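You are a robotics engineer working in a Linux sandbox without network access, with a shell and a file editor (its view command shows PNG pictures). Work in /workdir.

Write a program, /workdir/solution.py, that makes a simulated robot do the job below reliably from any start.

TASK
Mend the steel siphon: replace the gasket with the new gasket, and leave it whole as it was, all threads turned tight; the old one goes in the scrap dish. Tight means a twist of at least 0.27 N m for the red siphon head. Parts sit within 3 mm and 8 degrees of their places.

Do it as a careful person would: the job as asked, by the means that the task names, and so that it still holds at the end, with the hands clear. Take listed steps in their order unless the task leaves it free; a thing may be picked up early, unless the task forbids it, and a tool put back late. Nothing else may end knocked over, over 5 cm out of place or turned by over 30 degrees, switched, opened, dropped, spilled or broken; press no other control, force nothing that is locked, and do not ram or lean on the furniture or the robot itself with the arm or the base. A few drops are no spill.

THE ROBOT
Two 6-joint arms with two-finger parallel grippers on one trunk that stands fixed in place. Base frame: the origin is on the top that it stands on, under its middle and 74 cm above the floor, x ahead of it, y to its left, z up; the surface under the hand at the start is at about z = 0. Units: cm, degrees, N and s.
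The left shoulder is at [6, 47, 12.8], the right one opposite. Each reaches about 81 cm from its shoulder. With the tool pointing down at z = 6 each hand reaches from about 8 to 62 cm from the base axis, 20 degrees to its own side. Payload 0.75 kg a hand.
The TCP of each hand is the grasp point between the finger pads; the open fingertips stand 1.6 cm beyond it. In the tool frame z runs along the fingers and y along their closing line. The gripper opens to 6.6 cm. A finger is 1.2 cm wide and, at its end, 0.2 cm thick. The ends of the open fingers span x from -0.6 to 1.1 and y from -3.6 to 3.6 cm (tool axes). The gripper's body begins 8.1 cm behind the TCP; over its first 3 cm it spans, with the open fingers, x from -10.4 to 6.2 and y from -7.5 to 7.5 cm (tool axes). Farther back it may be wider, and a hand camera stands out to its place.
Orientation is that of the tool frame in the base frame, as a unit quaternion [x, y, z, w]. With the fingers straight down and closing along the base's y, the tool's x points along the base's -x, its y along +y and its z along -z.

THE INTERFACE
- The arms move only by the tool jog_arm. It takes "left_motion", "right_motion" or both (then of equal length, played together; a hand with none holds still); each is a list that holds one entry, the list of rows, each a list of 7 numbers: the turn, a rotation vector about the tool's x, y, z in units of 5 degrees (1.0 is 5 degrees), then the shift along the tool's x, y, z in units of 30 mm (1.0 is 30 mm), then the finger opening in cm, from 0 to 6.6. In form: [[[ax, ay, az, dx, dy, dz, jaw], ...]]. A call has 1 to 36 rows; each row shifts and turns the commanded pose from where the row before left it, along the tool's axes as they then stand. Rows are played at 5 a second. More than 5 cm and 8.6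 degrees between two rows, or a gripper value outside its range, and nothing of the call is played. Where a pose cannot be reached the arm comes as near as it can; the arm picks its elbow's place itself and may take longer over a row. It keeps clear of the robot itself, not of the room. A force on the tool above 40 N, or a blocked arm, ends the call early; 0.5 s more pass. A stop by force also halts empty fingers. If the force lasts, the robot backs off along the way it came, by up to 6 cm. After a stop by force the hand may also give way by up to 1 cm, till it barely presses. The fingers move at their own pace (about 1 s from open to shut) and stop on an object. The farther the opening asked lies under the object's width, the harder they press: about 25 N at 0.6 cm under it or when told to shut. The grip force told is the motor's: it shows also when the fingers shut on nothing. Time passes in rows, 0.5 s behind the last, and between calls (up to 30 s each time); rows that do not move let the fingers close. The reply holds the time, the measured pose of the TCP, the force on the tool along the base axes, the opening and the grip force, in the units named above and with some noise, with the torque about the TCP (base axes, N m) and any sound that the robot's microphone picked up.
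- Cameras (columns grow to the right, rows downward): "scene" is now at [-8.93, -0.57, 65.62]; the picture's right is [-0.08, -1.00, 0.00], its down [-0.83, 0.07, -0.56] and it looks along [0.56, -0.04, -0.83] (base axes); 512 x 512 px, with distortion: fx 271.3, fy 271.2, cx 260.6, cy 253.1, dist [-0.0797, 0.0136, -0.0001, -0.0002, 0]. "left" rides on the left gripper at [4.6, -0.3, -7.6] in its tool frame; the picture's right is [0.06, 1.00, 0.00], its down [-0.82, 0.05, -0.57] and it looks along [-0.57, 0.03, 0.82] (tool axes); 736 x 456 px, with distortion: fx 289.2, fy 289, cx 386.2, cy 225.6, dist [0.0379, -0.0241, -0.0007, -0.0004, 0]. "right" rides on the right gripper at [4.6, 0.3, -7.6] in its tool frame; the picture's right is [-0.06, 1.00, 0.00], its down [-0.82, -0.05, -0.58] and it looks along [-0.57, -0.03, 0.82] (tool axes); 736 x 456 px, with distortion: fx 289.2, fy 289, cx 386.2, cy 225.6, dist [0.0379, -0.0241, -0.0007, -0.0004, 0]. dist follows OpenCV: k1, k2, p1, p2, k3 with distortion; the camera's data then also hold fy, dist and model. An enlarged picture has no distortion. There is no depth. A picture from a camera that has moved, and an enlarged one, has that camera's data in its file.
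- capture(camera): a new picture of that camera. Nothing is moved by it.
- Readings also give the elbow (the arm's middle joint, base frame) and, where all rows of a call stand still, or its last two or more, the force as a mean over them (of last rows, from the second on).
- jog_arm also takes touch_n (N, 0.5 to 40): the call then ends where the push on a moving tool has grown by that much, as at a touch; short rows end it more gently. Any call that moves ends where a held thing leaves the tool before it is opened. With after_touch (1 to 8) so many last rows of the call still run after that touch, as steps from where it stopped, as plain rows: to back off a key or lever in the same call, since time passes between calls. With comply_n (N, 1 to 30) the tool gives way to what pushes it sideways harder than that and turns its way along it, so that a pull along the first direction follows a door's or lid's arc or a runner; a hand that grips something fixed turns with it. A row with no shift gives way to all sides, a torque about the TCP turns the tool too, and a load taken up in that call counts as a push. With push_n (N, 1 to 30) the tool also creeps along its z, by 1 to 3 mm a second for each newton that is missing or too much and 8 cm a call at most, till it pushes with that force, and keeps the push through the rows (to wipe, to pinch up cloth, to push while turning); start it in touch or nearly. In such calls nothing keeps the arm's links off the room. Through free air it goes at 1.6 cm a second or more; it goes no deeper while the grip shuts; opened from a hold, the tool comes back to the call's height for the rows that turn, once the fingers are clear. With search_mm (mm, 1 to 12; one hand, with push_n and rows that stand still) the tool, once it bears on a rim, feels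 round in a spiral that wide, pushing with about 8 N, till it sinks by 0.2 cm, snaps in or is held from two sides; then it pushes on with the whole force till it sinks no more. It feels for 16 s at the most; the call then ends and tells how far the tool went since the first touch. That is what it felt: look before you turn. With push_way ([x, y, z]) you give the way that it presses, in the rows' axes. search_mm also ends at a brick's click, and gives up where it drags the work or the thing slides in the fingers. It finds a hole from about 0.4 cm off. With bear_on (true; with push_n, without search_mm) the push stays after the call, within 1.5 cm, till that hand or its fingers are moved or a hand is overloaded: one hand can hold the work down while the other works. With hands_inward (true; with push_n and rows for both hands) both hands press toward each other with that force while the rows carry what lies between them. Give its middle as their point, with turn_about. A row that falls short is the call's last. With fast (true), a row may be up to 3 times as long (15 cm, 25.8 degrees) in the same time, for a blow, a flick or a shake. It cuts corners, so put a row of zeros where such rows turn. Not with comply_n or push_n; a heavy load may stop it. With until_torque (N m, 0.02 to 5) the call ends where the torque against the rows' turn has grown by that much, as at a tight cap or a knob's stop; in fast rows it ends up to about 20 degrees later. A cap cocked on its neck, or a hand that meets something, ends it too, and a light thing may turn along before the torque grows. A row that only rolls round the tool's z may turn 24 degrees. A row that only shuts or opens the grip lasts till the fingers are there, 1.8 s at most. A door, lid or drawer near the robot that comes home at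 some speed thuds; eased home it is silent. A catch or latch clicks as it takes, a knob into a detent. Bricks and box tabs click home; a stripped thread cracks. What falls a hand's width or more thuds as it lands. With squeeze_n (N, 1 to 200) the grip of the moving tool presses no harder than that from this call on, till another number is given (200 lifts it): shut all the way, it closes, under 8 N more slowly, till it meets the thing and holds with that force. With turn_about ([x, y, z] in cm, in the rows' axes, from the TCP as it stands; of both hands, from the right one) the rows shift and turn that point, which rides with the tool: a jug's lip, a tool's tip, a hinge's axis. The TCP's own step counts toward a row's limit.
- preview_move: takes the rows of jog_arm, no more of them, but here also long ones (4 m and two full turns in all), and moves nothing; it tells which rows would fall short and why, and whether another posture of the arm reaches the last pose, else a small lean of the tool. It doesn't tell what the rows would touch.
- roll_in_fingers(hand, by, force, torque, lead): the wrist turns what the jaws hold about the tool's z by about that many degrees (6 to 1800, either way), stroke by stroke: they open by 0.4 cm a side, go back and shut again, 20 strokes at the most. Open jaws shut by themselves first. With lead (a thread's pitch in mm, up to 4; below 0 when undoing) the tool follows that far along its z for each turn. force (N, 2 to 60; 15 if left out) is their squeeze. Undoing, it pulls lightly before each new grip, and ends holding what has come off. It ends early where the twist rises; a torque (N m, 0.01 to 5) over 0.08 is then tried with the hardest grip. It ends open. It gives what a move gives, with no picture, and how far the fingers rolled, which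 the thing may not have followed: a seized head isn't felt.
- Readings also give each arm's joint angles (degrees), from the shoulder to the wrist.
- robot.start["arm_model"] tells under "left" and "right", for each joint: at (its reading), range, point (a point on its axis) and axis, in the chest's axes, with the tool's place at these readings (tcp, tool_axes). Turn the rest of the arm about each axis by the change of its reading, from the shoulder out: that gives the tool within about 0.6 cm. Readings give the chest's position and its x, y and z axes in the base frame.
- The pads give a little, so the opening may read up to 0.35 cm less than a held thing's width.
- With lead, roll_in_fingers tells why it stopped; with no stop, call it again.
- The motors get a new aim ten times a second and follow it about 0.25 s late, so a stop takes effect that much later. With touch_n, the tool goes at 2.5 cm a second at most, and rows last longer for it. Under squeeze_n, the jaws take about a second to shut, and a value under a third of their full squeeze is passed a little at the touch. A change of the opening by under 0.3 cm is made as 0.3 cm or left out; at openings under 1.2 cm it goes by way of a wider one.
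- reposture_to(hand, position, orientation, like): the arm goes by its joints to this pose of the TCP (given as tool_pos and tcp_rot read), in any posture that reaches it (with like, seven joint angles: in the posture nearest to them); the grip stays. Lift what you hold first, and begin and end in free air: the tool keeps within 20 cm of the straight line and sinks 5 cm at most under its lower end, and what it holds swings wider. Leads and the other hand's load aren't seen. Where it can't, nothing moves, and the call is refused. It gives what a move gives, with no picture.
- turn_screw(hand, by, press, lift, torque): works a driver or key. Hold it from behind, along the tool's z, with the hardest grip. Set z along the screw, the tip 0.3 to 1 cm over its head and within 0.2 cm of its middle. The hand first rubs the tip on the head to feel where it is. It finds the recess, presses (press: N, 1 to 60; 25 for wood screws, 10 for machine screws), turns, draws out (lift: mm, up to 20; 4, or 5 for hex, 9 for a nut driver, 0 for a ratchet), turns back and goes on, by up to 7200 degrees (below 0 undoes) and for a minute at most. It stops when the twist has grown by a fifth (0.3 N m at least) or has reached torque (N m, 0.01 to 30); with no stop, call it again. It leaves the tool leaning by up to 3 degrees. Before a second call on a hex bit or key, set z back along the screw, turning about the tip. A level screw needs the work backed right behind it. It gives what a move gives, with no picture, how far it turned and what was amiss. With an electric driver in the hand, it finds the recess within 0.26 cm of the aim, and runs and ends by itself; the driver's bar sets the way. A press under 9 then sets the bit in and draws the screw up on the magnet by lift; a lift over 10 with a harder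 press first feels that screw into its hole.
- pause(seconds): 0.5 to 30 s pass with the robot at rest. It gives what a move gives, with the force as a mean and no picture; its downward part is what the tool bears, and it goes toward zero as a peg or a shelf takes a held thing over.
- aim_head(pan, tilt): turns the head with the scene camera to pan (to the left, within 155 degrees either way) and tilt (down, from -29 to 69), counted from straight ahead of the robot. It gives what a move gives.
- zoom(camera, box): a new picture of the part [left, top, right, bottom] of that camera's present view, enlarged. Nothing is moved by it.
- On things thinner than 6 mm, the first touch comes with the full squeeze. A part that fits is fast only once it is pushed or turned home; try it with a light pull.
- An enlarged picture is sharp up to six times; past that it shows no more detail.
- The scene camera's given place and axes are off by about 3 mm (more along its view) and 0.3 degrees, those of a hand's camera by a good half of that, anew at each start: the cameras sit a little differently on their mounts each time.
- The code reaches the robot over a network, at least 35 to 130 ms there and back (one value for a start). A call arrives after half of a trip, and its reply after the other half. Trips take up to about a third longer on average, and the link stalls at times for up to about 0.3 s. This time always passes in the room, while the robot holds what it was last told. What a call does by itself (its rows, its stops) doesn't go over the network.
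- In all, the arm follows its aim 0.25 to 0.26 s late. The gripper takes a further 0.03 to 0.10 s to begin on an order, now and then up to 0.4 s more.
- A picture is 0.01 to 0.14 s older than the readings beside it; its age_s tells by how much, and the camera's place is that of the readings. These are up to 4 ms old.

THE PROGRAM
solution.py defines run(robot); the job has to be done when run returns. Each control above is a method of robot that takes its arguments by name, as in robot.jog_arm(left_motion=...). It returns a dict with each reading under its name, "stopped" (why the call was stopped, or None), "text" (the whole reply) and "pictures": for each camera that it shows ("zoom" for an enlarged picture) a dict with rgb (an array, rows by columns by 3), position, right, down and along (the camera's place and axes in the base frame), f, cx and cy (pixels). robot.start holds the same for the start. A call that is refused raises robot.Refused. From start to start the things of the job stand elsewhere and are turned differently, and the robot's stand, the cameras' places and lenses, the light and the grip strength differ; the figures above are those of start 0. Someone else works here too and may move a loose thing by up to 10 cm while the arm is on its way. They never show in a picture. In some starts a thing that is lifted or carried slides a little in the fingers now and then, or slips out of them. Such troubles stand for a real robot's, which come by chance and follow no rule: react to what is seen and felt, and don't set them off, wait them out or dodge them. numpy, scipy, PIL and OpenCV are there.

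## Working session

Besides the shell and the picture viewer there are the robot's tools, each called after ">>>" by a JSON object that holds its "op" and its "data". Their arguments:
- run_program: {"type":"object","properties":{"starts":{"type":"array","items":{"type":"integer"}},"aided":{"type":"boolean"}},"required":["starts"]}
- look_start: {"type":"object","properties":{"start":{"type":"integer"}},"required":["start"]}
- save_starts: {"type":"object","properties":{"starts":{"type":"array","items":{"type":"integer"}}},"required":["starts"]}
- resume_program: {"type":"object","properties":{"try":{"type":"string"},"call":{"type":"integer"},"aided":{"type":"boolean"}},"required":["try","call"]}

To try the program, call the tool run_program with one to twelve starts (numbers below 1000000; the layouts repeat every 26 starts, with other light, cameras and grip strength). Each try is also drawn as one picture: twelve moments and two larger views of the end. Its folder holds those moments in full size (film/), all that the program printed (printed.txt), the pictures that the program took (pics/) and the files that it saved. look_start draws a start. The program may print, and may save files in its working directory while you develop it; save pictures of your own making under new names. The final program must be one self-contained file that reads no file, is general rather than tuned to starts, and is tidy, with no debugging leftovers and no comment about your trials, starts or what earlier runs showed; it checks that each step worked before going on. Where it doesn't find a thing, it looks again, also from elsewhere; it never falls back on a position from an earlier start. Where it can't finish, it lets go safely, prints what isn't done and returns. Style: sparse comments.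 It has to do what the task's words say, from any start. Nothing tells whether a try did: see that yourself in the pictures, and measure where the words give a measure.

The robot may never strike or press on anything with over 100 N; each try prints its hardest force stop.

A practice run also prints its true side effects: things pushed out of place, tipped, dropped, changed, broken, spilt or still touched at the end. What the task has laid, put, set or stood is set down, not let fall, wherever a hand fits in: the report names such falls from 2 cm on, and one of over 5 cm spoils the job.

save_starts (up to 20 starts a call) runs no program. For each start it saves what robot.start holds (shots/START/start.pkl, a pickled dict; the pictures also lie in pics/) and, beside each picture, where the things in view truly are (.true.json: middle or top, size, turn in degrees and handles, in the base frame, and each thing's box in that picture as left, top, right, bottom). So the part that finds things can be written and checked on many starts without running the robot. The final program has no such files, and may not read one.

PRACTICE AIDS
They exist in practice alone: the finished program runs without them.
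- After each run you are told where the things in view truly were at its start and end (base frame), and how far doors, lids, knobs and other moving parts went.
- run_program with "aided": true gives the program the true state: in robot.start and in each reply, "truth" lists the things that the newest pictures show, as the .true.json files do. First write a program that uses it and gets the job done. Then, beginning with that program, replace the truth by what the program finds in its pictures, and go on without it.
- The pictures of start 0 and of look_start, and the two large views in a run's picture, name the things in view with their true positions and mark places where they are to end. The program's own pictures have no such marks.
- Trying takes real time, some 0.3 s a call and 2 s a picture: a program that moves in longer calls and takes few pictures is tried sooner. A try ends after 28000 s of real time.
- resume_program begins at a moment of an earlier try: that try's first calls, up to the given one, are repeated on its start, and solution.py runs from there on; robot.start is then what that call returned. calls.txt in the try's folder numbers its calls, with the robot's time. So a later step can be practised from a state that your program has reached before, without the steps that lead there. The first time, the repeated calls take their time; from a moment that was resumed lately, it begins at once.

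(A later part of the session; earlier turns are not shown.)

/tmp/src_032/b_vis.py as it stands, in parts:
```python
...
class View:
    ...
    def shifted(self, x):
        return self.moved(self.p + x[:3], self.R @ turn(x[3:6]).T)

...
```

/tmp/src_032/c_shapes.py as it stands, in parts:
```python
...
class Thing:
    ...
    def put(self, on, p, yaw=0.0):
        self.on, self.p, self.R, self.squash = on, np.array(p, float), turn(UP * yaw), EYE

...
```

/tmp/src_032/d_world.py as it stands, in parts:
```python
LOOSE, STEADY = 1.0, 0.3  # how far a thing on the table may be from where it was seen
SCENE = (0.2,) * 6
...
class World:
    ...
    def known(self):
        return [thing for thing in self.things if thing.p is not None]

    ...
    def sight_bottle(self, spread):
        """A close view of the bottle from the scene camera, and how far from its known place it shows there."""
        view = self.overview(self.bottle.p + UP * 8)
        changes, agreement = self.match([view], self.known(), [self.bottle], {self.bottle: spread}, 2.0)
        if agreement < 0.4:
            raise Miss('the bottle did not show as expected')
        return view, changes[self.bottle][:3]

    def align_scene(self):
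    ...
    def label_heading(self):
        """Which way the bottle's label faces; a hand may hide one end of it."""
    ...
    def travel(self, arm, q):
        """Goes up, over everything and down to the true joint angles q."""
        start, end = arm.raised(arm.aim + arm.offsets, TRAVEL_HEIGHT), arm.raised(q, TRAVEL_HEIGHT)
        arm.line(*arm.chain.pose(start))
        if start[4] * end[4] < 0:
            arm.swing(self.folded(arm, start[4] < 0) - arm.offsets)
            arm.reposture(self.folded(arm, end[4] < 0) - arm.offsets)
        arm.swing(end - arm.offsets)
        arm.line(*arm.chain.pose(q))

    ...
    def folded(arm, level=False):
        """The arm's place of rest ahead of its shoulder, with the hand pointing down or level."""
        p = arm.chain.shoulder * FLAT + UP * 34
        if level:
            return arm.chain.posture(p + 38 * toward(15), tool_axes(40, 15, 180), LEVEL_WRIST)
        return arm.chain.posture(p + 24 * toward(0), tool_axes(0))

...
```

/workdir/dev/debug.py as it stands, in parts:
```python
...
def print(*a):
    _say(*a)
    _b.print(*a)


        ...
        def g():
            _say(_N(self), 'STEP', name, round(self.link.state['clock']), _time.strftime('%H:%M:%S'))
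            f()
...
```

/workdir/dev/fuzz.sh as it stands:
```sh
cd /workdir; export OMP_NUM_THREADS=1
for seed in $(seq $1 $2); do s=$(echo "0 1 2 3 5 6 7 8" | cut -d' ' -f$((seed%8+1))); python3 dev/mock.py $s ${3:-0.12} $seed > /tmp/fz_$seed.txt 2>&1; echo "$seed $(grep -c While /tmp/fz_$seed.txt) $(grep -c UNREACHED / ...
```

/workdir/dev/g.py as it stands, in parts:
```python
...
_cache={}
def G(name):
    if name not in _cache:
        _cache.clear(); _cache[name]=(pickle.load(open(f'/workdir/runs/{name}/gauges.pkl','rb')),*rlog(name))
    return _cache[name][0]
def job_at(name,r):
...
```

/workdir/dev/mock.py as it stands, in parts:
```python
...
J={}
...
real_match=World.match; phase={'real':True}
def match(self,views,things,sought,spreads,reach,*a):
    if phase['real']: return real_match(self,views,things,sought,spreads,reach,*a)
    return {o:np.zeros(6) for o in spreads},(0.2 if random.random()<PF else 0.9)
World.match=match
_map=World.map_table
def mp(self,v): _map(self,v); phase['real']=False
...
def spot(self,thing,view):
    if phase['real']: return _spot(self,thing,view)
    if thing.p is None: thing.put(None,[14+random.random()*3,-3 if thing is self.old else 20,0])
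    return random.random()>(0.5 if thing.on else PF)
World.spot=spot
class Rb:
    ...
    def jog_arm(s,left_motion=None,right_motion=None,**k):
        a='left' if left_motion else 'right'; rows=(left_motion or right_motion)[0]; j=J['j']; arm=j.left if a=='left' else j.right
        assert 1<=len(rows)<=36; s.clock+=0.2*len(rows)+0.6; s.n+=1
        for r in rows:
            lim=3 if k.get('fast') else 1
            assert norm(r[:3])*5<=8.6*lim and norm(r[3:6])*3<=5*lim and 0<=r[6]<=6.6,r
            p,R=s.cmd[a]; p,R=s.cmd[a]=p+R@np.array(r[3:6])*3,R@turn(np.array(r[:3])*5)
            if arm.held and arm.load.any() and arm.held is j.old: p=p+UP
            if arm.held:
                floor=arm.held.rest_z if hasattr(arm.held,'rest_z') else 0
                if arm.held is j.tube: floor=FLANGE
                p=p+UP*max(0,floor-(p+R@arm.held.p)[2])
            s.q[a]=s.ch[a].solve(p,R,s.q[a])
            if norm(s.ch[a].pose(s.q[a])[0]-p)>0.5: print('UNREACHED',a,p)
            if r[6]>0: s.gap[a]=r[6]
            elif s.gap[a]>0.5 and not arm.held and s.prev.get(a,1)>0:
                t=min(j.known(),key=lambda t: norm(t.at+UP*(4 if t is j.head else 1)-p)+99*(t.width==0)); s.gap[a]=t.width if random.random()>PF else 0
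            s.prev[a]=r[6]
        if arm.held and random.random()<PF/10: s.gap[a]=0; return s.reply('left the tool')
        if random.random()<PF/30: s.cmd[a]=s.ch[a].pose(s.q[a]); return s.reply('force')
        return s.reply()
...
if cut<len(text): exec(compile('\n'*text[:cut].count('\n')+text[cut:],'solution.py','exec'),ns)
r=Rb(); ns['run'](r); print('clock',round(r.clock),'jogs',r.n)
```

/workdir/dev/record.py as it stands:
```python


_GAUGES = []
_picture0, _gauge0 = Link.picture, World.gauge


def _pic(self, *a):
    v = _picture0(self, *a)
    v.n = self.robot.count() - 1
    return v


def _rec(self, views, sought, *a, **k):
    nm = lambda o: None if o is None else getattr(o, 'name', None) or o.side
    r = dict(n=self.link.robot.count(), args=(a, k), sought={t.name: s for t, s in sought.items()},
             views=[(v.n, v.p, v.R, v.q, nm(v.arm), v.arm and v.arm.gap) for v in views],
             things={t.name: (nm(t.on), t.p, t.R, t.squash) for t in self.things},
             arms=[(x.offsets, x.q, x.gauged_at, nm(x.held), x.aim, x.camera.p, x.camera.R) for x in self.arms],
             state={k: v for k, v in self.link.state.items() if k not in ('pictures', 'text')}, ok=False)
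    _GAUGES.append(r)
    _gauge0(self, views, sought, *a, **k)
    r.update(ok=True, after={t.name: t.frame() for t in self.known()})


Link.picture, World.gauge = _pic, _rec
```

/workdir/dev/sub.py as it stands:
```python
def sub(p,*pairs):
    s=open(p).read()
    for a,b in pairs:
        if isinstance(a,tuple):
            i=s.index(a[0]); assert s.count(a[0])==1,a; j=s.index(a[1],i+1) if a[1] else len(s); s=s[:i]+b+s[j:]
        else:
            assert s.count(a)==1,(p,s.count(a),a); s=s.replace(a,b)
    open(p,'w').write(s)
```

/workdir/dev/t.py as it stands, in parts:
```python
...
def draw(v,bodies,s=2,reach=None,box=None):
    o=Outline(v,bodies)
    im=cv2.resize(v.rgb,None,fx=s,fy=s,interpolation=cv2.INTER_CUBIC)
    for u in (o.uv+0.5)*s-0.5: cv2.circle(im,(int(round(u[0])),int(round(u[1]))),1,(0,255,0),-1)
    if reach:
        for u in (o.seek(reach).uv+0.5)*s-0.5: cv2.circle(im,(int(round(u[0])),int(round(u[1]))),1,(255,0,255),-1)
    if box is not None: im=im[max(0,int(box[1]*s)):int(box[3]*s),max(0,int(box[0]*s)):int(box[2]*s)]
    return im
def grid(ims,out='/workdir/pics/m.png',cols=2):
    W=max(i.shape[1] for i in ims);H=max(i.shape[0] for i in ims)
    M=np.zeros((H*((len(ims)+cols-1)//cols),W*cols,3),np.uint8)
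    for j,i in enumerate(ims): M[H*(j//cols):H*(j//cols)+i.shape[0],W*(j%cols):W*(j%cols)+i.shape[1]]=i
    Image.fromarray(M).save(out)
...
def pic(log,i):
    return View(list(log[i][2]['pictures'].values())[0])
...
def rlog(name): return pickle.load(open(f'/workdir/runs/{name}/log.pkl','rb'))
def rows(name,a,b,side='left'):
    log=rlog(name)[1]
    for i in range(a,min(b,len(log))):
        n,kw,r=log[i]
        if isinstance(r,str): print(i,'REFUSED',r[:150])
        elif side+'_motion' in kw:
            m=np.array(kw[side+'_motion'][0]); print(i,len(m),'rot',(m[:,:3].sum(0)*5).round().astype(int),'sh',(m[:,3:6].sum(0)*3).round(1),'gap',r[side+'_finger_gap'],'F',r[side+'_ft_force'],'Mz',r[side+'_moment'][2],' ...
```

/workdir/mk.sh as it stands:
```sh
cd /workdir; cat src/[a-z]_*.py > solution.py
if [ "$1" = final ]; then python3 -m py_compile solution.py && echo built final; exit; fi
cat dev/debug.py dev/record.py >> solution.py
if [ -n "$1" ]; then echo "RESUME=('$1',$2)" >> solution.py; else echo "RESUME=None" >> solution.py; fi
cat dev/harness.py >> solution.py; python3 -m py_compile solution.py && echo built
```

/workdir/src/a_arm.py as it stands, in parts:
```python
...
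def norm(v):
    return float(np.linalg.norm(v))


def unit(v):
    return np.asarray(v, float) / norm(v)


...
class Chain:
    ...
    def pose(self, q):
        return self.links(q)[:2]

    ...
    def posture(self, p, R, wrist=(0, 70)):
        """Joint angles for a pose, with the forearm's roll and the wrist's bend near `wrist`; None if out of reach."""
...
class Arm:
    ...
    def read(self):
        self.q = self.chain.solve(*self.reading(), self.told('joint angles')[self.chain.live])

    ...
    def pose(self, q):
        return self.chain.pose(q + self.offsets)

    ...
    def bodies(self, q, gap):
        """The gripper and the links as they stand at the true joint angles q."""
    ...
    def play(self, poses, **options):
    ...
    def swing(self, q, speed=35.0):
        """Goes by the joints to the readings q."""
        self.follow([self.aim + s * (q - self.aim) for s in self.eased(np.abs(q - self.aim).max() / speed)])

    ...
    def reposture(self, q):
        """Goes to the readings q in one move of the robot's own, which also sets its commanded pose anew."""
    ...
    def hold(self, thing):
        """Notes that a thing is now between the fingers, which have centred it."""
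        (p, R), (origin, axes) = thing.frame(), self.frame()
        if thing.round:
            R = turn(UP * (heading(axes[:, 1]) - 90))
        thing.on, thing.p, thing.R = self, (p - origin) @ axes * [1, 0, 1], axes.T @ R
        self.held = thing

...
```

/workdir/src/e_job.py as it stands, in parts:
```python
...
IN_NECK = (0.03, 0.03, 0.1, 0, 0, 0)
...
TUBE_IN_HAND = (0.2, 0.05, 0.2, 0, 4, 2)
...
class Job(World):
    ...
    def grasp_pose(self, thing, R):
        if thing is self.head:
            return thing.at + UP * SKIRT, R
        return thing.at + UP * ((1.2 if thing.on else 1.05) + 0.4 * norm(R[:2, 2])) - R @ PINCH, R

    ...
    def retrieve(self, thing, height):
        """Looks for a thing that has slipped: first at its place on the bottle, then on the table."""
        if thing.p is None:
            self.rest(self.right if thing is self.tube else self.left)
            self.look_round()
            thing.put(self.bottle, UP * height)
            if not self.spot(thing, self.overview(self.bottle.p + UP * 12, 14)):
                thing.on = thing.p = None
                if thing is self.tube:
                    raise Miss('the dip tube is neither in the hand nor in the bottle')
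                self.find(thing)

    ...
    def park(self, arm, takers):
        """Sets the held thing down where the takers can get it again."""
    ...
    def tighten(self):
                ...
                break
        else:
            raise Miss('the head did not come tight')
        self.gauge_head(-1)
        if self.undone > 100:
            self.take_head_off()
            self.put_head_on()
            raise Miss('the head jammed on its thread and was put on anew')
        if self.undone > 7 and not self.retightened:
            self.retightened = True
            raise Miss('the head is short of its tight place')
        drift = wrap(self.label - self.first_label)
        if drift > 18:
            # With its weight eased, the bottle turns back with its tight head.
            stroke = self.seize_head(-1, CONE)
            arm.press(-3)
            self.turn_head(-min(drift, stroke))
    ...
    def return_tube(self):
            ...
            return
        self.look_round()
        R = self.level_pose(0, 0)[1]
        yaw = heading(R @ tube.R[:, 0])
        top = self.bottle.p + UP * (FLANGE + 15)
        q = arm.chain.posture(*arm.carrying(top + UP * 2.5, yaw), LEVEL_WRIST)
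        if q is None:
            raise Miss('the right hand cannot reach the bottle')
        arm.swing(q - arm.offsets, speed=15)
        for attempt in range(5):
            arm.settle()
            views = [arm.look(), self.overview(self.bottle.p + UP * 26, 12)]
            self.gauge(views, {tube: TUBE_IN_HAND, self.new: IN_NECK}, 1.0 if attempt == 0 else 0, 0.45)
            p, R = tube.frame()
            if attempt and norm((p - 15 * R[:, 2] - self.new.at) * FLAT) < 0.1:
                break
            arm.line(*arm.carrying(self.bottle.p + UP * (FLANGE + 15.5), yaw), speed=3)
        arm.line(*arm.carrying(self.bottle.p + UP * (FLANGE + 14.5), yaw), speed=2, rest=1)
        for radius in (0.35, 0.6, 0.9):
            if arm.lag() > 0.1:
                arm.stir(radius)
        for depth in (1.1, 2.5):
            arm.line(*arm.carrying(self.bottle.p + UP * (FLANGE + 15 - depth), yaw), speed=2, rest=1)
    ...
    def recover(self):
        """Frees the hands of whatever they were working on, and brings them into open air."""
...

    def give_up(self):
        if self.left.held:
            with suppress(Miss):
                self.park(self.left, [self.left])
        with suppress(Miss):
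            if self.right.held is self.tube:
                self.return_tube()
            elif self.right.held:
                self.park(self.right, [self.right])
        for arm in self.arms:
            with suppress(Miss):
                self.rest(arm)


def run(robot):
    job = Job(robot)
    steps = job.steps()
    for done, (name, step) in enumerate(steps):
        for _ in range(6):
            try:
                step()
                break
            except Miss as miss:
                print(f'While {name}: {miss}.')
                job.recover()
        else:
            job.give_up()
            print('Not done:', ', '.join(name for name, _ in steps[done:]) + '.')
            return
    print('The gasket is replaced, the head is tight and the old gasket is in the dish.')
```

```bash
cd /workdir; export OMP_NUM_THREADS=1; cat > /tmp/a.py <<'E'
exec(open('/workdir/dev/g.py').read())
def gr(name,a,b):
    log=rlog(name)[1]
    for i in range(a,b):
        n,kw,r=log[i]
        if n=='jog_arm' and 'left_motion' in kw: print(i,len(kw['left_motion'][0]),'jaw',kw['left_motion'][0][0][6],kw.get('squeeze_n'),'gap',r['left_finger_gap'],'gf',r['left_gripper_force'],r['left_tool_pos'],r['left_ft_force'],r['clock'])
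gr('034_start43',232,239); print(); gr('034_start43',254,263); print(); gr('034_start44',243,253); print(); gr('034_start44',272,282)
print(); rows('034_start39',431,442)
log=rlog('034_start47')[1]
for i in range(459,478):
    n,kw,r=log[i]
    if n=='reposture_to': print(i,kw['hand'],np.round(kw['position'],1),np.round(kw['like']),r if isinstance(r,str) else r[kw['hand']+'_joint angles'])
    elif n=='jog_arm' and 'right_motion' in kw: print(i,r['right_joint angles'],r['right_tool_pos'])
E
python3 /tmp/a.py | cut -c1-200; grep -h 'shut old gasket' runs/03[124]_*/debug.txt | sed 's/.*shut old gasket //' | cut -d' ' -f1 | sort | uniq -c | tr '\n' ' '
```

```text
232 3 jaw 6.6 None gap 6.59 gf 0.1 [20.92, 10.17, 20.28] [0.1, -0.7, 1.5] 330.8
233 2 jaw 0.0 18 gap 3.66 gf 18.9 [20.99, 10.33, 19.98] [0.3, 1.1, 0.0] 333.0
234 2 jaw 6.6 200 gap 6.55 gf 0.1 [20.96, 10.32, 19.98] [-0.5, 1.2, -0.1] 334.3
235 3 jaw 6.6 None gap 6.55 gf 0.1 [20.93, 10.08, 23.14] [-1.9, 4.7, -3.9] 335.5
236 8 jaw 6.6 None gap 6.55 gf 0.0 [20.9, 10.12, 30.82] [-3.8, 8.3, -7.3] 337.8

254 4 jaw 6.6 None gap 6.55 gf 0.1 [20.98, 10.09, 20.14] [4.5, -8.1, 3.2] 357.9
255 1 jaw 6.6 None gap 6.55 gf 0.1 [21.05, 10.27, 20.08] [1.8, -1.2, -2.2] 358.6
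256 1 jaw 6.6 None gap 6.55 gf 0.0 [21.08, 10.12, 20.31] [1.1, 0.3, -3.6] 359.4
257 1 jaw 6.6 None gap 6.55 gf 0.0 [20.99, 10.05, 20.3] [3.4, -8.3, 2.1] 360.2
258 1 jaw 6.6 None gap 6.55 gf 0.2 [20.99, 10.07, 20.3] [2.9, -7.4, 1.3] 360.9
259 2 jaw 0.0 18 gap 3.03 gf 17.5 [21.02, 10.21, 20.28] [3.4, -6.1, 0.5] 363.1
260 2 jaw 0.0 None gap 3.0 gf 16.2 [21.02, 10.21, 20.28] [3.8, -7.8, 0.0] 364.1
261 13 jaw 0.0 None gap 2.96 gf 17.8 [20.87, 10.22, 20.31] [2.7, -7.4, -0.1] 367.2
262 2 jaw 0.0 None gap 2.96 gf 18.5 [20.87, 10.22, 20.31] [3.3, -7.7, -3.0] 368.2

243 4 jaw 6.6 None gap 6.6 gf 0.1 [20.68, -0.62, 19.91] [3.9, -15.1, 3.1] 352.7
244 1 jaw 6.6 None gap 6.6 gf 0.1 [20.68, -0.62, 19.94] [4.1, -14.7, 3.8] 353.5
245 1 jaw 6.6 None gap 6.6 gf 0.1 [20.65, -0.6, 19.99] [4.0, -14.7, 3.6] 354.4
246 1 jaw 6.6 None gap 6.6 gf 0.1 [20.64, -0.56, 19.82] [5.0, -13.8, 3.8] 355.2
247 1 jaw 6.6 None gap 6.6 gf 0.0 [20.68, -0.51, 19.81] [-2.6, 10.3, -3.9] 356.0
248 2 jaw 0.0 18 gap 3.65 gf 17.0 [20.63, -0.56, 19.86] [-3.2, 9.6, 0.2] 358.4
249 2 jaw 6.6 200 gap 6.55 gf 0.1 [20.6, -0.59, 19.86] [1.2, -4.6, 1.7] 360.7
250 3 jaw 6.6 None gap 6.55 gf 0.0 [20.64, -0.6, 22.91] [-4.5, 13.2, -6.9] 361.9
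251 8 jaw 6.6 None gap 6.55 gf 0.1 [20.62, -0.8, 30.22] [-0.6, -1.5, -3.7] 364.1

272 4 jaw 6.6 None gap 6.55 gf 0.2 [20.54, -0.62, 19.77] [4.0, -14.6, 3.7] 390.0
273 1 jaw 6.6 None gap 6.55 gf 0.1 [20.55, -0.62, 19.79] [3.7, -11.5, 2.4] 390.8
274 1 jaw 6.6 None gap 6.55 gf 0.0 [20.73, -0.46, 19.81] [2.5, -5.9, -0.4] 391.6
275 1 jaw 6.6 None gap 6.55 gf 0.0 [20.62, -0.58, 20.01] [2.8, -10.3, 2.7] 392.5
276 1 jaw 6.6 None gap 6.55 gf 0.1 [20.64, -0.56, 20.02] [1.7, -6.3, 1.5] 393.3
277 2 jaw 0.0 18 gap 3.02 gf 15.2 [20.6, -0.56, 20.04] [1.4, -7.3, 0.0] 395.9
278 2 jaw 0.0 None gap 3.0 gf 16.2 [20.6, -0.56, 20.05] [2.5, -8.4, 0.9] 397.0
279 12 jaw 0.0 None gap 3.0 gf 15.6 [20.63, -0.46, 20.13] [-1.8, 6.5, -7.8] 400.0
280 2 jaw 0.0 None gap 3.0 gf 15.5 [20.63, -0.47, 20.14] [3.3, -11.8, 6.4] 401.1
281 12 jaw 0.0 None gap 3.0 gf 16.6 [20.72, -0.41, 20.19] [-1.0, 2.6, 0.6] 404.1

431 2 rot [ 0  1 -1] sh [ 0.1 -0.1  1.2] gap 5.12 F [5.8, -8.5, 2.9] Mz -0.06 p [30.32, 10.14, 23.3] 
432 1 rot [0 0 0] sh [0.1 0.1 0. ] gap 5.12 F [4.2, -6.8, 0.1] Mz -0.09 p [30.37, 10.12, 23.05] 
433 1 rot [ 0 -1  0] sh [-0.1  0.1 -0.4] gap 5.12 F [-1.2, 0.1, -4.4] Mz -0.03 p [30.38, 10.22, 23.2] 
434 1 rot [0 0 0] sh [-0.1 -0.1 -0. ] gap 5.12 F [-0.7, 0.7, -4.0] Mz 0.01 p [30.38, 10.18, 23.31] 
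435 1 rot [0 1 0] sh [ 0.  -0.1  0.4] gap 5.12 F [1.7, -3.8, 0.2] Mz 0.08 p [30.38, 10.06, 23.3] 
436 10 rot [0 0 0] sh [ 0.2 -0.2  2.5] gap 5.12 F [1.8, -4.4, 15.8] Mz 0.03 p [30.49, 10.21, 22.72] 
437 2 rot [0 0 0] sh [0. 0. 0.] gap 5.12 F [2.6, -3.3, 14.7] Mz 0.03 p [30.49, 10.22, 22.69] 
438 11 rot [0 0 0] sh [-0.4  0.4 -6.5] gap 5.12 F [-6.0, 8.8, -8.4] Mz 0.06 p [30.47, 10.14, 27.49] 
439 4 rot [0 0 0] sh [-0.   0.1 -3. ] gap 5.12 F [-7.1, 9.1, -9.4] Mz 0.08 p [30.4, 10.21, 30.54] 
460 [40.3, -11.2, 0.0, 115.4, -98.3, -52.8, -95.5] [26.48, -8.95, 30.93]
461 [-7.2, -26.4, 0.0, 122.4, -105.3, -47.4, -83.9] [42.39, -37.32, 33.89]
462 right [ 29.9 -47.2  34.5] [ -0. -19.   0.  88.  -0. 111.   1.] it found no way there; nothing moved
464 left [25.3  5.5 32.2] [  64.   28.    0.   32.    4.  118. -102.] [63.6, 28.3, 0.0, 32.0, 3.9, 118.4, -102.2]
465 [-7.2, -26.5, 0.0, 122.5, -105.5, -46.8, -83.5] [42.47, -37.45, 33.84]
466 right [ 42.4 -37.4  34.7] [  -7.  -26.    0.  123. -105.  -47.  -84.] [-7.1, -26.5, 0.0, 122.5, -105.5, -47.1, -83.5]
470 [-7.2, -26.5, 0.0, 122.4, -105.5, -47.1, -83.5] [42.38, -37.36, 33.91]
471 [-6.9, -26.2, 0.0, 122.4, -105.3, -47.1, -83.3] [42.48, -37.2, 33.82]
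472 right [ 29.9 -47.2  34.5] [ -0. -19.   0.  88.  -0. 111.   1.] [-0.1, -19.3, 0.0, 88.2, -0.4, 110.7, 0.8]
473 [-0.1, -19.3, 0.0, 88.2, -0.4, 110.7, 0.8] [29.81, -47.16, 33.92]
474 [-0.1, -19.3, 0.0, 88.2, -0.4, 110.7, 0.8] [29.82, -47.17, 33.93]
      2 3.0       1 3.02       1 3.03       1 3.05       3 3.06       7 3.07       8 3.08       4 3.09       7 3.1       6 3.11       8 3.12       1 3.13       6 3.14       4 3.15       2 3.16       2 3.17       4 3.18       2 3.19       2 3.2       1 3.21 
```

```bash
cd /workdir; export OMP_NUM_THREADS=1; cat > dev/sight.py <<'E'
"""agreement of sight_bottle in each label picture"""
exec(open('/workdir/dev/g.py').read())
ims=[]
for d in sorted(glob.glob(f'/workdir/runs/{sys.argv[1]}_*')):
    name=d.split('/')[-1]; recs=G(name); log=_cache[name][2]; out=[]
    for r in recs:
        if list(r['sought'])==['head'] and r['ok'] and r['things']['head'][0]=='bottle' and log[r['n']][0]=='zoom':
            j,views,sought=job_at(name,r)
            for t in j.things:
                if t.on is None and t.name in r['after']: t.p,t.R=r['after'][t.name]
            v=pic(log,r['n'])
            ch,ag=j.match([v],j.known(),[j.bottle],{j.bottle:j.bottle.play(LOOSE)},2.0)
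            out.append(f'{ag:.2f}'[1:]+f'({norm(ch[j.bottle][:2]):.1f})')
            if ag<0.5 and len(ims)<6:
                ims.append(draw(v,[b for t in j.known() for b in t.bodies(ch)],1,3))
    print(name,*out)
if ims: grid(ims,cols=3)
E
python3 dev/sight.py 034
cat > /tmp/a.py <<'E'
exec(open('/workdir/dev/t.py').read())
st,log=rlog('034_start47')
class Rb: start=st; Refused=KeyError
j=Job(Rb()); a=j.right
q0,q1=j.folded(a,True),j.folded(a)
P=np.array([a.chain.pose(q0+s*(q1-q0))[0] for s in np.linspace(0,1,21)]); u=unit(P[-1]-P[0])
print(q0,q1,'dev',np.linalg.norm(np.cross(P-P[0],u),axis=1).max(),'minz',P[:,2].min(), P[::4])
E
python3 /tmp/a.py
```

```text
034_start32 .00(0.1) .00(0.3) .99(0.3) .00(0.3) .00(0.3) .00(0.3) .00(0.3) .00(0.3) .00(0.1) .00(0.1) .00(0.1) .00(0.1) .00(0.1) .00(0.2) .00(0.3) .00(0.3) .00(0.3)
034_start39 .00(0.3) .00(0.5) .00(0.5) .00(0.6) .00(0.6) .00(0.6) .00(0.6) .00(0.4) .00(0.3) .00(0.3) .00(0.3) .00(0.3) .00(0.4) .00(0.3) .00(0.2)
034_start43 .00(0.2) .00(0.2) .00(0.2) .00(0.2) .00(0.2) .00(0.2) .00(0.2) .98(0.4) .00(0.3) .97(0.2) .96(0.3) .98(0.3) .99(0.4) .99(0.3) .99(0.2)
034_start44 .97(0.2) .98(0.5) .91(0.6) .98(0.6) .92(0.6) .98(0.6) .96(0.6) .92(0.5) .97(0.7) .97(0.8) .93(0.8) .98(0.8) .96(0.8) .98(0.8) .98(0.6) .98(0.6) .98(0.6)
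034_start45 .00(0.9) .00(1.1) .00(1.1) .00(1.2) .00(1.2) .00(1.2) .00(1.2) .00(1.1) .00(1.0) .00(1.1) .00(1.1) .00(1.1) .00(1.1) .00(1.1) .00(1.0)
034_start46 .00(0.3) .00(0.3) .00(0.4) .00(0.4) .00(0.4) .00(0.4) .00(0.4) .00(0.3) .00(0.3) .00(0.3) .00(0.3) .00(0.3) .00(0.3) .00(0.3) .00(0.4) .00(0.4) .00(0.3)
034_start47 .98(0.3) .98(0.4) .91(0.4) .98(0.3) .89(0.3) .98(0.3) .92(0.3) .91(0.3) .96(0.3) .83(0.2) .91(0.2) .87(0.2) .93(0.2) .84(0.2) .98(0.1)
034_start48 .00(0.2) .00(0.2) .00(0.2) .00(0.3) .00(0.3) .00(0.3) .00(0.3) .00(0.3) .00(0.1) .00(0.1) .00(0.1) .00(0.1) .00(0.1) .00(0.1) .00(0.2)
034_start49 .00(0.2) .00(0.3) .97(0.3) .82(0.3) .84(0.3) .92(0.3) .97(0.3) .91(0.2) .99(0.2) .78(0.2) .98(0.3) .79(0.2) .92(0.3) .80(0.3) .00(0.4)
034_start50 .00(0.4) .00(0.5) .97(0.5) .00(0.5) .97(0.5) .00(0.5) .00(0.5) .97(0.5) .86(0.2) .64(0.2) .80(0.2) .68(0.2) .80(0.2) .64(0.2) .00(0.5)
034_start51 .00(0.2) .00(0.3) .00(0.2) .00(0.2) .00(0.2) .00(0.2) .00(0.2) .00(0.3) .00(0.3) .00(0.4) .00(0.4) .00(0.4) .00(0.4) .00(0.5) .00(0.4)
034_start52 .00(0.3) .00(0.4) .84(0.4) .44(0.4) .30(0.4) .00(0.4) .44(0.4) .37(0.4) .00(0.4) .00(0.5) .00(0.3) .00(0.4) .00(0.4) .00(0.4) .00(0.4) .00(0.4) .00(0.4)
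[  -6.66  -25.9   122.06 -104.78  -46.62  -84.32] [  0.   -18.68  87.5   -0.   111.23  -0.04] dev 20.838754640702714 minz 33.42976741721901 [[ 42.72 -37.16  34.  ]
 [ 48.59 -45.79  42.52]
 [ 48.5  -55.03  44.25]
 [ 44.64 -58.73  39.72]
 [ 38.42 -54.78  34.46]
 [ 30.01 -47.    34.  ]]
```

View /workdir/pics/m.png

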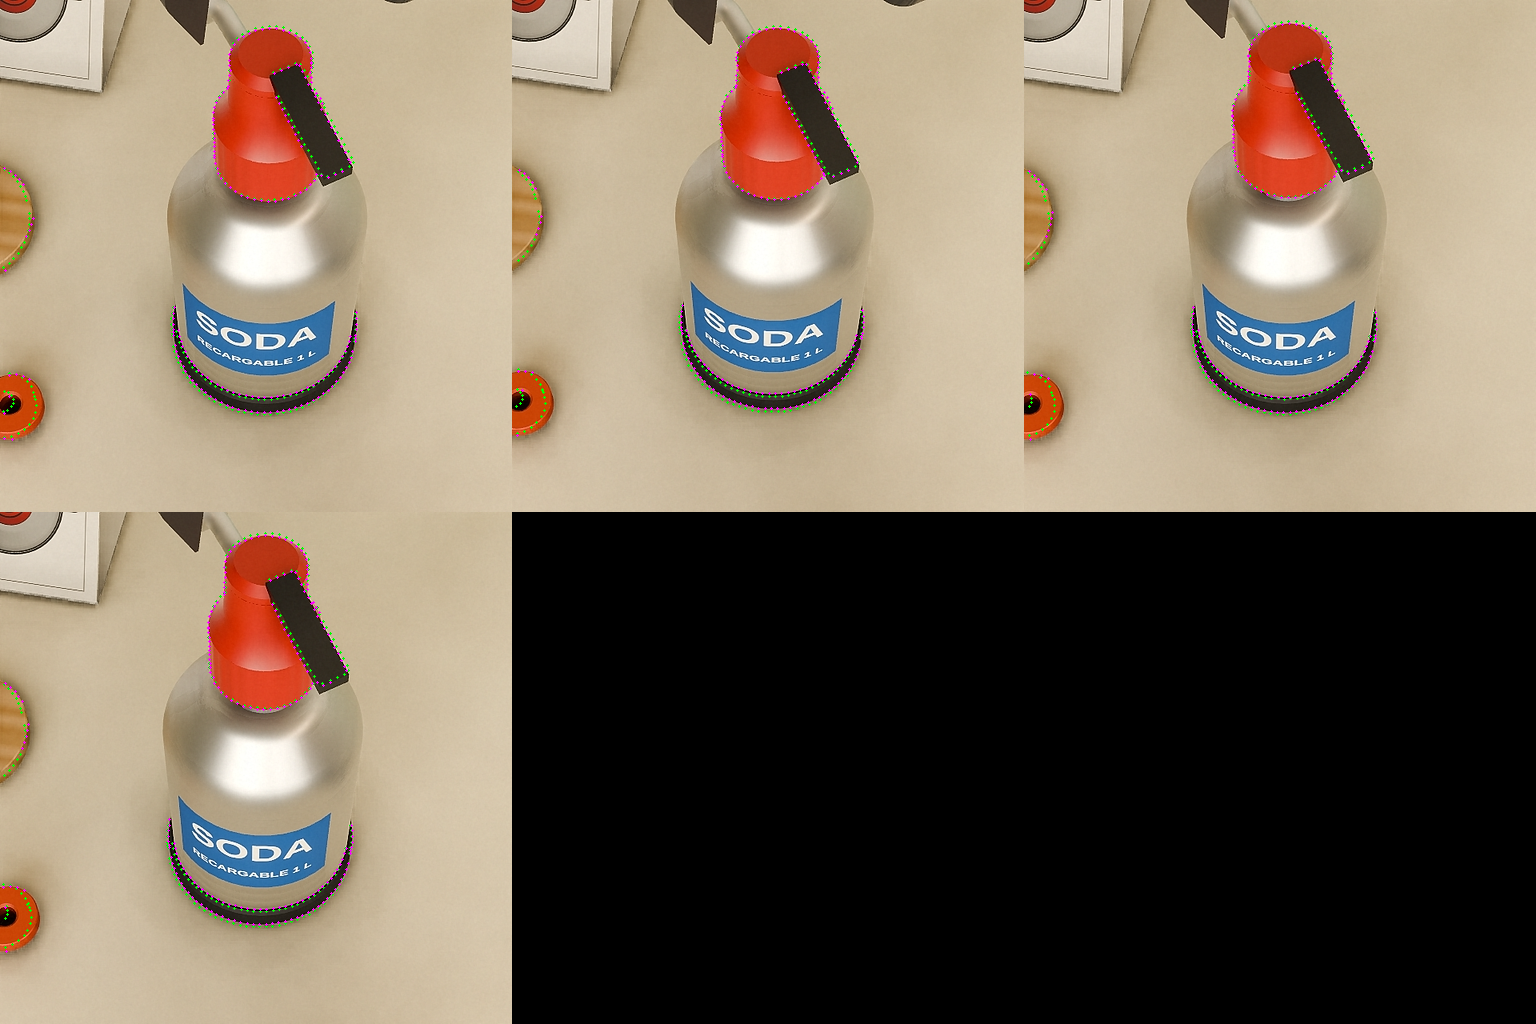

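```bash
cd /workdir; export OMP_NUM_THREADS=1; python3 - <<'E'
exec(open('dev/sub.py').read())
sub('src/d_world.py',("""            arm.swing(self.folded(arm, start[4] < 0) - arm.offsets)
            arm.reposture(self.folded(arm, end[4] < 0) - arm.offsets)
""","""            # Rows cannot take the wrist through its straight posture.
            level, down = self.folded(arm, True), self.folded(arm)
            for via in [level, 0.45 * level + 0.55 * down, down][::int(np.sign(end[4]))]:
                (arm.swing if via[4] * arm.aim[4] > 0 else arm.reposture)(via - arm.offsets)
"""))
sub('src/e_job.py',("(1.2 if thing.on else 1.05)","(1.3 if thing.on else 1.05)"))
E
cat > /tmp/a.py <<'E'
exec(open('/workdir/dev/g.py').read())
st,log=rlog('034_start47')
class Rb: start=st; Refused=KeyError
j=Job(Rb()); a=j.right
q0,q1=j.folded(a,True),j.folded(a); q1=.45*q0+.55*q1
P=np.array([a.chain.pose(q0+s*(q1-q0))[0] for s in np.linspace(0,1,21)]); u=unit(P[-1]-P[0])
print(q1,'dev',np.linalg.norm(np.cross(P-P[0],u),axis=1).max(),'minz',P[:,2].min())
for name in ('034_start52','034_start50','034_start49','034_start45'):
  recs=G(name); log=_cache[name][2]; out={}
  for r in recs:
    if list(r['sought'])==['head'] and r['ok'] and r['things']['head'][0]=='bottle' and log[r['n']][0]=='zoom':
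        j,views,sought=job_at(name,r)
        for t in j.things:
            if t.on is None and t.name in r['after']: t.p,t.R=r['after'][t.name]
        v=pic(log,r['n'])
        for k,sp in (('z',{j.bottle:(1,1,.5,0,0,0)}),('view',{j.bottle:j.bottle.play(LOOSE),v:SCENE}),('head',{j.bottle:j.bottle.play(LOOSE),j.head:(.1,.1,.2,0,0,5)})):
            ch,ag=j.match([v],j.known(),[j.bottle],sp,2.0)
            out.setdefault(k,[]).append(round(ag*100))
  for k in out: print(name,k,*out[k])
E
python3 /tmp/a.py
```

```text
[ -3.   -21.93 103.05 -47.15  40.2  -37.97] dev 7.145213519092534 minz 33.999875198749656
034_start52 z 92 98 98 90 91 98 92 89 99 98 98 97 97 96 99 98 95
034_start52 view 100 100 100 100 100 100 100 100 100 100 100 100 100 100 100 100 100
034_start52 head 100 100 100 100 100 100 100 100 100 100 100 100 100 100 100 100 100
034_start50 z 96 98 92 92 90 99 91 98 87 82 87 86 86 84 99
034_start50 view 100 100 100 100 100 100 100 100 100 100 100 100 100 100 100
034_start50 head 100 100 100 100 100 100 100 100 100 100 100 100 100 100 100
034_start49 z 100 99 99 96 99 97 97 90 96 96 97 97 97 97 100
034_start49 view 100 100 100 100 100 100 100 100 100 100 100 100 100 100 100
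034_start49 head 100 100 100 100 100 100 100 100 100 100 100 100 100 100 100
034_start45 z 100 99 99 99 99 99 99 99 99 99 99 99 99 99 99
034_start45 view 100 100 100 100 100 100 100 100 100 100 100 100 100 100 100
034_start45 head 100 100 100 100 100 100 100 100 100 100 100 100 100 100 100
```

```bash
cd /workdir; export OMP_NUM_THREADS=1; python3 - <<'E'
exec(open('dev/sub.py').read())
sub('src/d_world.py',("[self.bottle], {self.bottle: spread}, 2.0)","[self.bottle], {self.bottle: spread, view: SCENE}, 2.0)"),
("        return view, changes[self.bottle][:3]\n","        return view.shifted(changes[view]), changes[self.bottle][:3]\n"))
E
cat > /tmp/a.py <<'E'
exec(open('/workdir/dev/g.py').read())
import re
for name in ('034_start52','034_start50','034_start49','034_start45','034_start44'):
  recs=G(name); log=_cache[name][2]; out=[]; lift=[]
  for r in recs:
    if list(r['sought'])==['head'] and r['ok'] and r['things']['head'][0]=='bottle' and log[r['n']][0]=='zoom':
        j,views,sought=job_at(name,r)
        for t in j.things:
            if t.on is None and t.name in r['after']: t.p,t.R=r['after'][t.name]
        v=pic(log,r['n']); j.overview=lambda *a: v
        out.append(round(j.label_heading())%360); 
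        if len(out)<3: lift.append(j.sight_bottle(j.bottle.play(LOOSE))[1].round(2))
  print(name,*out,lift); print('   was   ',*[int(x)%360 for x in re.findall(r'label (-?\d+) undone',open(f'/workdir/runs/{name}/debug.txt').read())])
E
python3 /tmp/a.py; for s in 44 46; do grep -B3 -A5 'While fitting' runs/034_start$s/debug.txt | cut -c1-170; done; grep -h -o 'gauge[*A-Z]* 0\.[0-5][0-9]* .*' runs/034_*/debug.txt | cut -c1-150
```

```text
034_start52 180 180 180 179 180 179 180 180 180 180 183 184 182 182 182 182 181 [array([-0.1 , -0.43,  0.  ]), array([ 0.06, -0.09,  0.  ])]
   was    179 181 181 181 181 181 180 181 183 184 183 183 183 182 181
034_start50 179 179 179 181 181 181 181 180 180 180 181 180 179 179 178 [array([0.16, 0.31, 0.  ]), array([0.24, 0.06, 0.  ])]
   was    180 178 179 180 181 180 180 179 180 178 179 178 178 178 178
034_start49 179 179 179 180 179 180 179 181 187 186 187 187 186 187 186 [array([0.21, 0.19, 0.  ]), array([ 0.13, -0.13,  0.  ])]
   was    180 182 181 182 181 181 181 181 187 188 187 188 187 188 186
034_start45 180 180 181 182 182 182 182 182 183 182 182 182 182 181 180 [array([ 0.73, -0.64,  0.  ]), array([ 0.36, -0.13,  0.  ])]
   was    181 181 182 181 182 181 183 182 184 182 182 182 181 182 181
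034_start44 180 181 181 181 181 181 181 181 182 182 182 182 180 181 180 180 179 [array([-0.05, -0.37,  0.  ]), array([-0.22, -0.41,  0.  ])]
   was    180 180 181 181 181 182 181 181 181 181 181 181 180 180 179 179 179
316 plan left [ 8.   26.96  2.35] [ 84. -14. 148.  -0.  46.  -6.] tilt 0 0.4s
322 gauge 0.81 bottle[.13 .01 0 0 0 0] new[-.41 .14 0 0 0 0] left[.06 -.08 .04 -.67 .70 -.13]
326 gaugeFAIL 0.0 bottle[.01 .06 0 0 0 0] new[0 0 0 0 0 0] left[.01 .04 .04 -.24 .06 -.17]
While fitting the new gasket: the new gasket did not show as expected.
335 STEP fitting the new gasket 491 03:21:09
336 plan left [-0.19 31.52  2.35] [112. -21. 154.   0.  47.   7.] tilt 0 0.4s
343 gauge 0.83 bottle[0 0 0 0 0 0] new[-.14 -.51 0 0 0 0] left[.01 -.21 -.20 -.19 -.26 0]
345 gauge 0.83 bottle[0 0 0 0 0 0] new[.04 .05 0 0 0 0] left[0 .06 .12 .01 -.17 0]
351 shut new gasket 3.07 14.5 err [-.03 -.04 .01] [-.13 -.08 .15]
292 STEP fitting the new gasket 406 03:17:25
293 plan left [ 6.58 22.04  2.35] [ 89.  -5. 139.  -0.  46.  -1.] tilt 0 0.4s
302 gaugeFAIL 0.0 bottle[0 0 0 0 0 0] new[0 0 0 0 0 0] left[0 .08 .10 .72 -.34 -.84]
While fitting the new gasket: the new gasket did not show as expected.
311 STEP fitting the new gasket 437 03:18:18
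312 plan left [14.71 27.42  2.35] [ 66. -11. 146.   0.  45.  66.] tilt 0 0.3s
318 gauge 0.84 bottle[-.01 -.12 0 0 0 0] new[.08 .16 0 0 0 0] left[.14 .14 .30 .49 -.21 -.18]
320 gauge 0.83 bottle[.04 -.05 0 0 0 0] new[.06 0 0 0 0 0] left[.01 -.07 -.07 -.20 .14 -.01]
326 shut new gasket 3.16 15.7 err [.05 .04 0] [.01 .01 -.03]
gauge 0.53 bottle[.13 .08 0 0 0 0] left[0 0 .05 .25 -.53 .83] old[0 0 .09 0 0 0]
gaugeFAIL 0.0 bottle[.01 .06 0 0 0 0] new[0 0 0 0 0 0] left[.01 .04 .04 -.24 .06 -.17]
gaugeFAIL 0.0 bottle[0 0 0 0 0 0] new[0 0 0 0 0 0] left[0 .08 .10 .72 -.34 -.84]
```

```bash
cd /workdir; export OMP_NUM_THREADS=1; python3 - <<'E'
exec(open('dev/sub.py').read())
sub('src/e_job.py',
(("    def give_up(self):","def run(robot):"),'''    def give_up(self):
        """Puts down what the hands still hold."""
        for arm in self.arms * 3:
            if arm.held:
                with suppress(Miss):
                    if arm.held is self.tube:
                        self.return_tube()
                    else:
                        self.park(arm, [arm])
                self.recover()


'''),
("""        arm.swing(q - arm.offsets, speed=15)
        for attempt in range(5):
""","""        arm.swing(q - arm.offsets, speed=15)
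        gasket = {thing: IN_NECK for thing in (self.old, self.new) if thing.on is self.bottle}
        for attempt in range(5):
"""),
("{tube: TUBE_IN_HAND, self.new: IN_NECK}, 1.0 if","{tube: TUBE_IN_HAND, **gasket}, 1.0 if"),
("15 * R[:, 2] - self.new.at)","15 * R[:, 2] - self.bottle.p)"),
("if self.undone > 7 and","if self.undone > 5 and"))
sub('dev/mock.py',("""    if thing.p is None: thing.put(None,[14+random.random()*3,-3 if thing is self.old else 20,0])
""","""    if thing.p is None:
        if J.setdefault(thing.name,random.random()<0.5): return False
        thing.put(None,[14+random.random()*3,-3 if thing is self.old else 20,0])
"""),("random.random()<PF/10","random.random()<PF/float(os.environ.get('SL',10))"),
("    if phase['real']: return real_match(self,views,things,sought,spreads,reach,*a)\n","    if phase['real']: return real_match(self,views,things,sought,spreads,reach,*a)\n    for t in sought: assert t in things,t.name\n    for t in things: t.bodies({o:np.zeros(6) for o in spreads})\n"),
("print('clock',round(r.clock),'jogs',r.n)","print('clock',round(r.clock),'jogs',r.n,[a.held and a.held.name for a in J['j'].arms])"))
E
./mk.sh final; sed -i "s/| cut -c1-110)\"/| sed -E 's\/(Not done: [^,.]*)[^.]*\\\\.\/\\\\1\/; s\/The gasket is repl[^.]*\\\\.\/ok\/' | cut -c1-110)\"/" dev/fuzz.sh; SL=1.5 timeout 570 bash dev/fuzz.sh 31 70 0.04
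```

```text
built final
31 8 0 Not done: putting the old gasket in the dish clock 878 jogs 513 [None, None] 
32 6 0 Not done: taking the head off clock 380 jogs 195 [None, None] 
33 2 0 ok clock 705 jogs 386 [None, None] 
34 3 0 ok clock 689 jogs 391 [None, None] 
35 8 0 ok clock 790 jogs 426 [None, None] 
36 7 0 Not done: fitting the new gasket clock 391 jogs 196 [None, None] 
37 6 0 Not done: taking the head off clock 388 jogs 207 [None, None] 
38 7 0 ok clock 791 jogs 421 [None, None] 
39 9 0 Not done: putting the old gasket in the dish clock 888 jogs 525 [None, None] 
40 3 0 ok clock 705 jogs 388 [None, None] 
41 9 0 ok clock 835 jogs 441 [None, None] 
42 6 0 ok clock 750 jogs 417 [None, None] 
43 6 0 Not done: taking the head off clock 375 jogs 196 [None, None] 
44 1 0 ok clock 695 jogs 377 [None, None] 
45 11 0 Not done: putting the old gasket in the dish clock 772 jogs 388 [None, None] 
46 4 0 ok clock 800 jogs 423 [None, None] 
47 9 0 ok clock 862 jogs 468 [None, None] 
48 3 0 ok clock 741 jogs 415 [None, None] 
49 8 0 ok clock 833 jogs 450 [None, None] 
50 3 0 ok clock 713 jogs 402 [None, None] 
51 10 0 ok clock 858 jogs 478 [None, None] 
52 2 0 ok clock 704 jogs 384 [None, None] 
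53 6 0 Not done: taking the head off clock 369 jogs 195 [None, None] 
54 3 0 ok clock 751 jogs 404 [None, None] 
55 3 0 ok clock 671 jogs 366 [None, None] 
56 7 0 ok clock 793 jogs 435 [None, None] 
57 6 0 Not done: taking the head off clock 418 jogs 246 [None, None] 
58 2 0 ok clock 694 jogs 392 [None, None] 
59 6 0 Not done: taking the head off clock 438 jogs 231 [None, None] 
60 6 0 Not done: taking the head off clock 368 jogs 195 [None, None] 
61 5 0 ok clock 709 jogs 379 [None, None] 
62 2 0 ok clock 713 jogs 382 [None, None] 
63 9 0 Not done: putting the old gasket in the dish clock 938 jogs 550 [None, None] 
64 10 0 Not done: putting the old gasket in the dish clock 929 jogs 548 [None, None] 
65 1 0 ok clock 659 jogs 359 [None, None] 
66 5 0 ok clock 797 jogs 450 [None, None] 
67 6 0 Not done: taking the head off clock 430 jogs 247 [None, None] 
68 5 0 ok clock 825 jogs 433 [None, None] 
69 8 0 Not done: putting the old gasket in the dish clock 943 jogs 557 [None, None] 
70 5 0 ok clock 789 jogs 409 [None, None] 
```

```bash
cd /workdir; ./mk.sh final; python3 - <<'E'
import ast,re,collections
s=open('solution.py').read(); t=ast.parse(s)
words=collections.Counter(re.findall(r'[A-Za-z_]\w*',s))
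names=set()
for n in ast.walk(t):
    if isinstance(n,(ast.FunctionDef,ast.ClassDef)): names.add(n.name)
    elif isinstance(n,ast.Name) and isinstance(n.ctx,ast.Store): names.add(n.id)
    elif isinstance(n,ast.Attribute) and isinstance(n.ctx,ast.Store): names.add(n.attr)
    elif isinstance(n,ast.arg): names.add(n.arg)
print('once:',[n for n in names if words[n]<2])
for f in ast.walk(t):
    if isinstance(f,ast.FunctionDef):
        loads={n.id for n in ast.walk(f) if isinstance(n,ast.Name) and isinstance(n.ctx,ast.Load)}
        st={n.id for n in ast.walk(f) if isinstance(n,ast.Name) and isinstance(n.ctx,ast.Store)}|{a.arg for a in f.args.args}
        u=st-loads-{'_','self'}
        if u: print('unused in',f.name,u)
attrs_l={n.attr for n in ast.walk(t) if isinstance(n,ast.Attribute) and isinstance(n.ctx,ast.Load)}
print('attrs never read',{n.attr for n in ast.walk(t) if isinstance(n,ast.Attribute) and isinstance(n.ctx,ast.Store)}-attrs_l)
print('methods never used',[f.name for c in t.body if isinstance(c,ast.ClassDef) for f in c.body if isinstance(f,ast.FunctionDef) and f.name not in attrs_l and f.name!='__init__'])
print(len(s.splitlines()),'lines; long:',[(i+1,len(l)) for i,l in enumerate(s.splitlines()) if len(l)>130])
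E
grep -n -E 'open\(|pickle|truth|print\(|time\.' solution.py; grep -n '#' solution.py | cut -c1-170
```

```text
built final
once: ['run']
attrs never read set()
methods never used []
1669 lines; long: [(679, 141), (701, 133), (775, 132), (883, 131), (1566, 148)]
1663:                print(f'While {name}: {miss}.')
1667:            print('Not done:', ', '.join(name for name, _ in steps[done:]) + '.')
1669:    print('The gasket is replaced, the head is tight and the old gasket is in the dish.')
18:STIFFNESS = np.array([0.75, 3.5, 3.0, 0.7, 0.65, 0.4])  # N m per degree of each joint
19:MISREADING = np.array([0.6, 0.7, 0.8, 2.0, 2.0, 3.0])  # degrees that each joint's reading may be off
397:# Weights of red, green and blue that make each material bright; at a border the earlier material is sought.
769:# A finger in the tool's frame, with its pad at y = 0, and the blocks of the gripper's body.
778:RIM, SEAT, FLANGE, HEAD_TIGHT, HEAD_LOOSE = 18.5, 17.8, 19.4, 17.27, 18.17  # heights on the bottle
779:LABEL = 100  # degrees of the bottle's girth
781:PITCH, THREAD = 0.3, 1080  # cm a turn, and degrees from tight to free
834:LOOSE, STEADY = 1.0, 0.3  # how far a thing on the table may be from where it was seen
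837:LEVEL_WRIST = (-80, -35)  # forearm roll and wrist bend for a level hand with its camera on top
1095:            # Rows cannot take the wrist through its straight posture.
1118:PINCH = np.array([0.33, 0, 1.3])  # the place on the pads that takes a gasket's flange
1119:CONE, SKIRT = 5.0, 2.8  # heights of the grips on the head, for turning and for carrying
1120:FIRM, TIGHT = 0.3, 0.5  # N m beyond the drag of the free thread; a weak grip slips between the two
1129:NARROW = 5.2  # an opening for a gasket in a tight place
1137:        self.mark = self.first_mark = None  # how the tight head is turned against the bottle's label
1160:    # Taking and setting down
1170:            # Only one way round lets the wrist set the head on the bottle as it stood.
1285:    # The thread
1342:                    # An off-centre grip rocks the bottle; it shows in how far half a turn pushes the hand aside.
1441:            # With its weight eased, the bottle turns back with its tight head.
1449:    # The dip tube, with its valve and spring
1526:    # The gaskets
1536:                # The gasket is worked out with a pull that stays under the bottle's weight.
1623:    # Trouble
```

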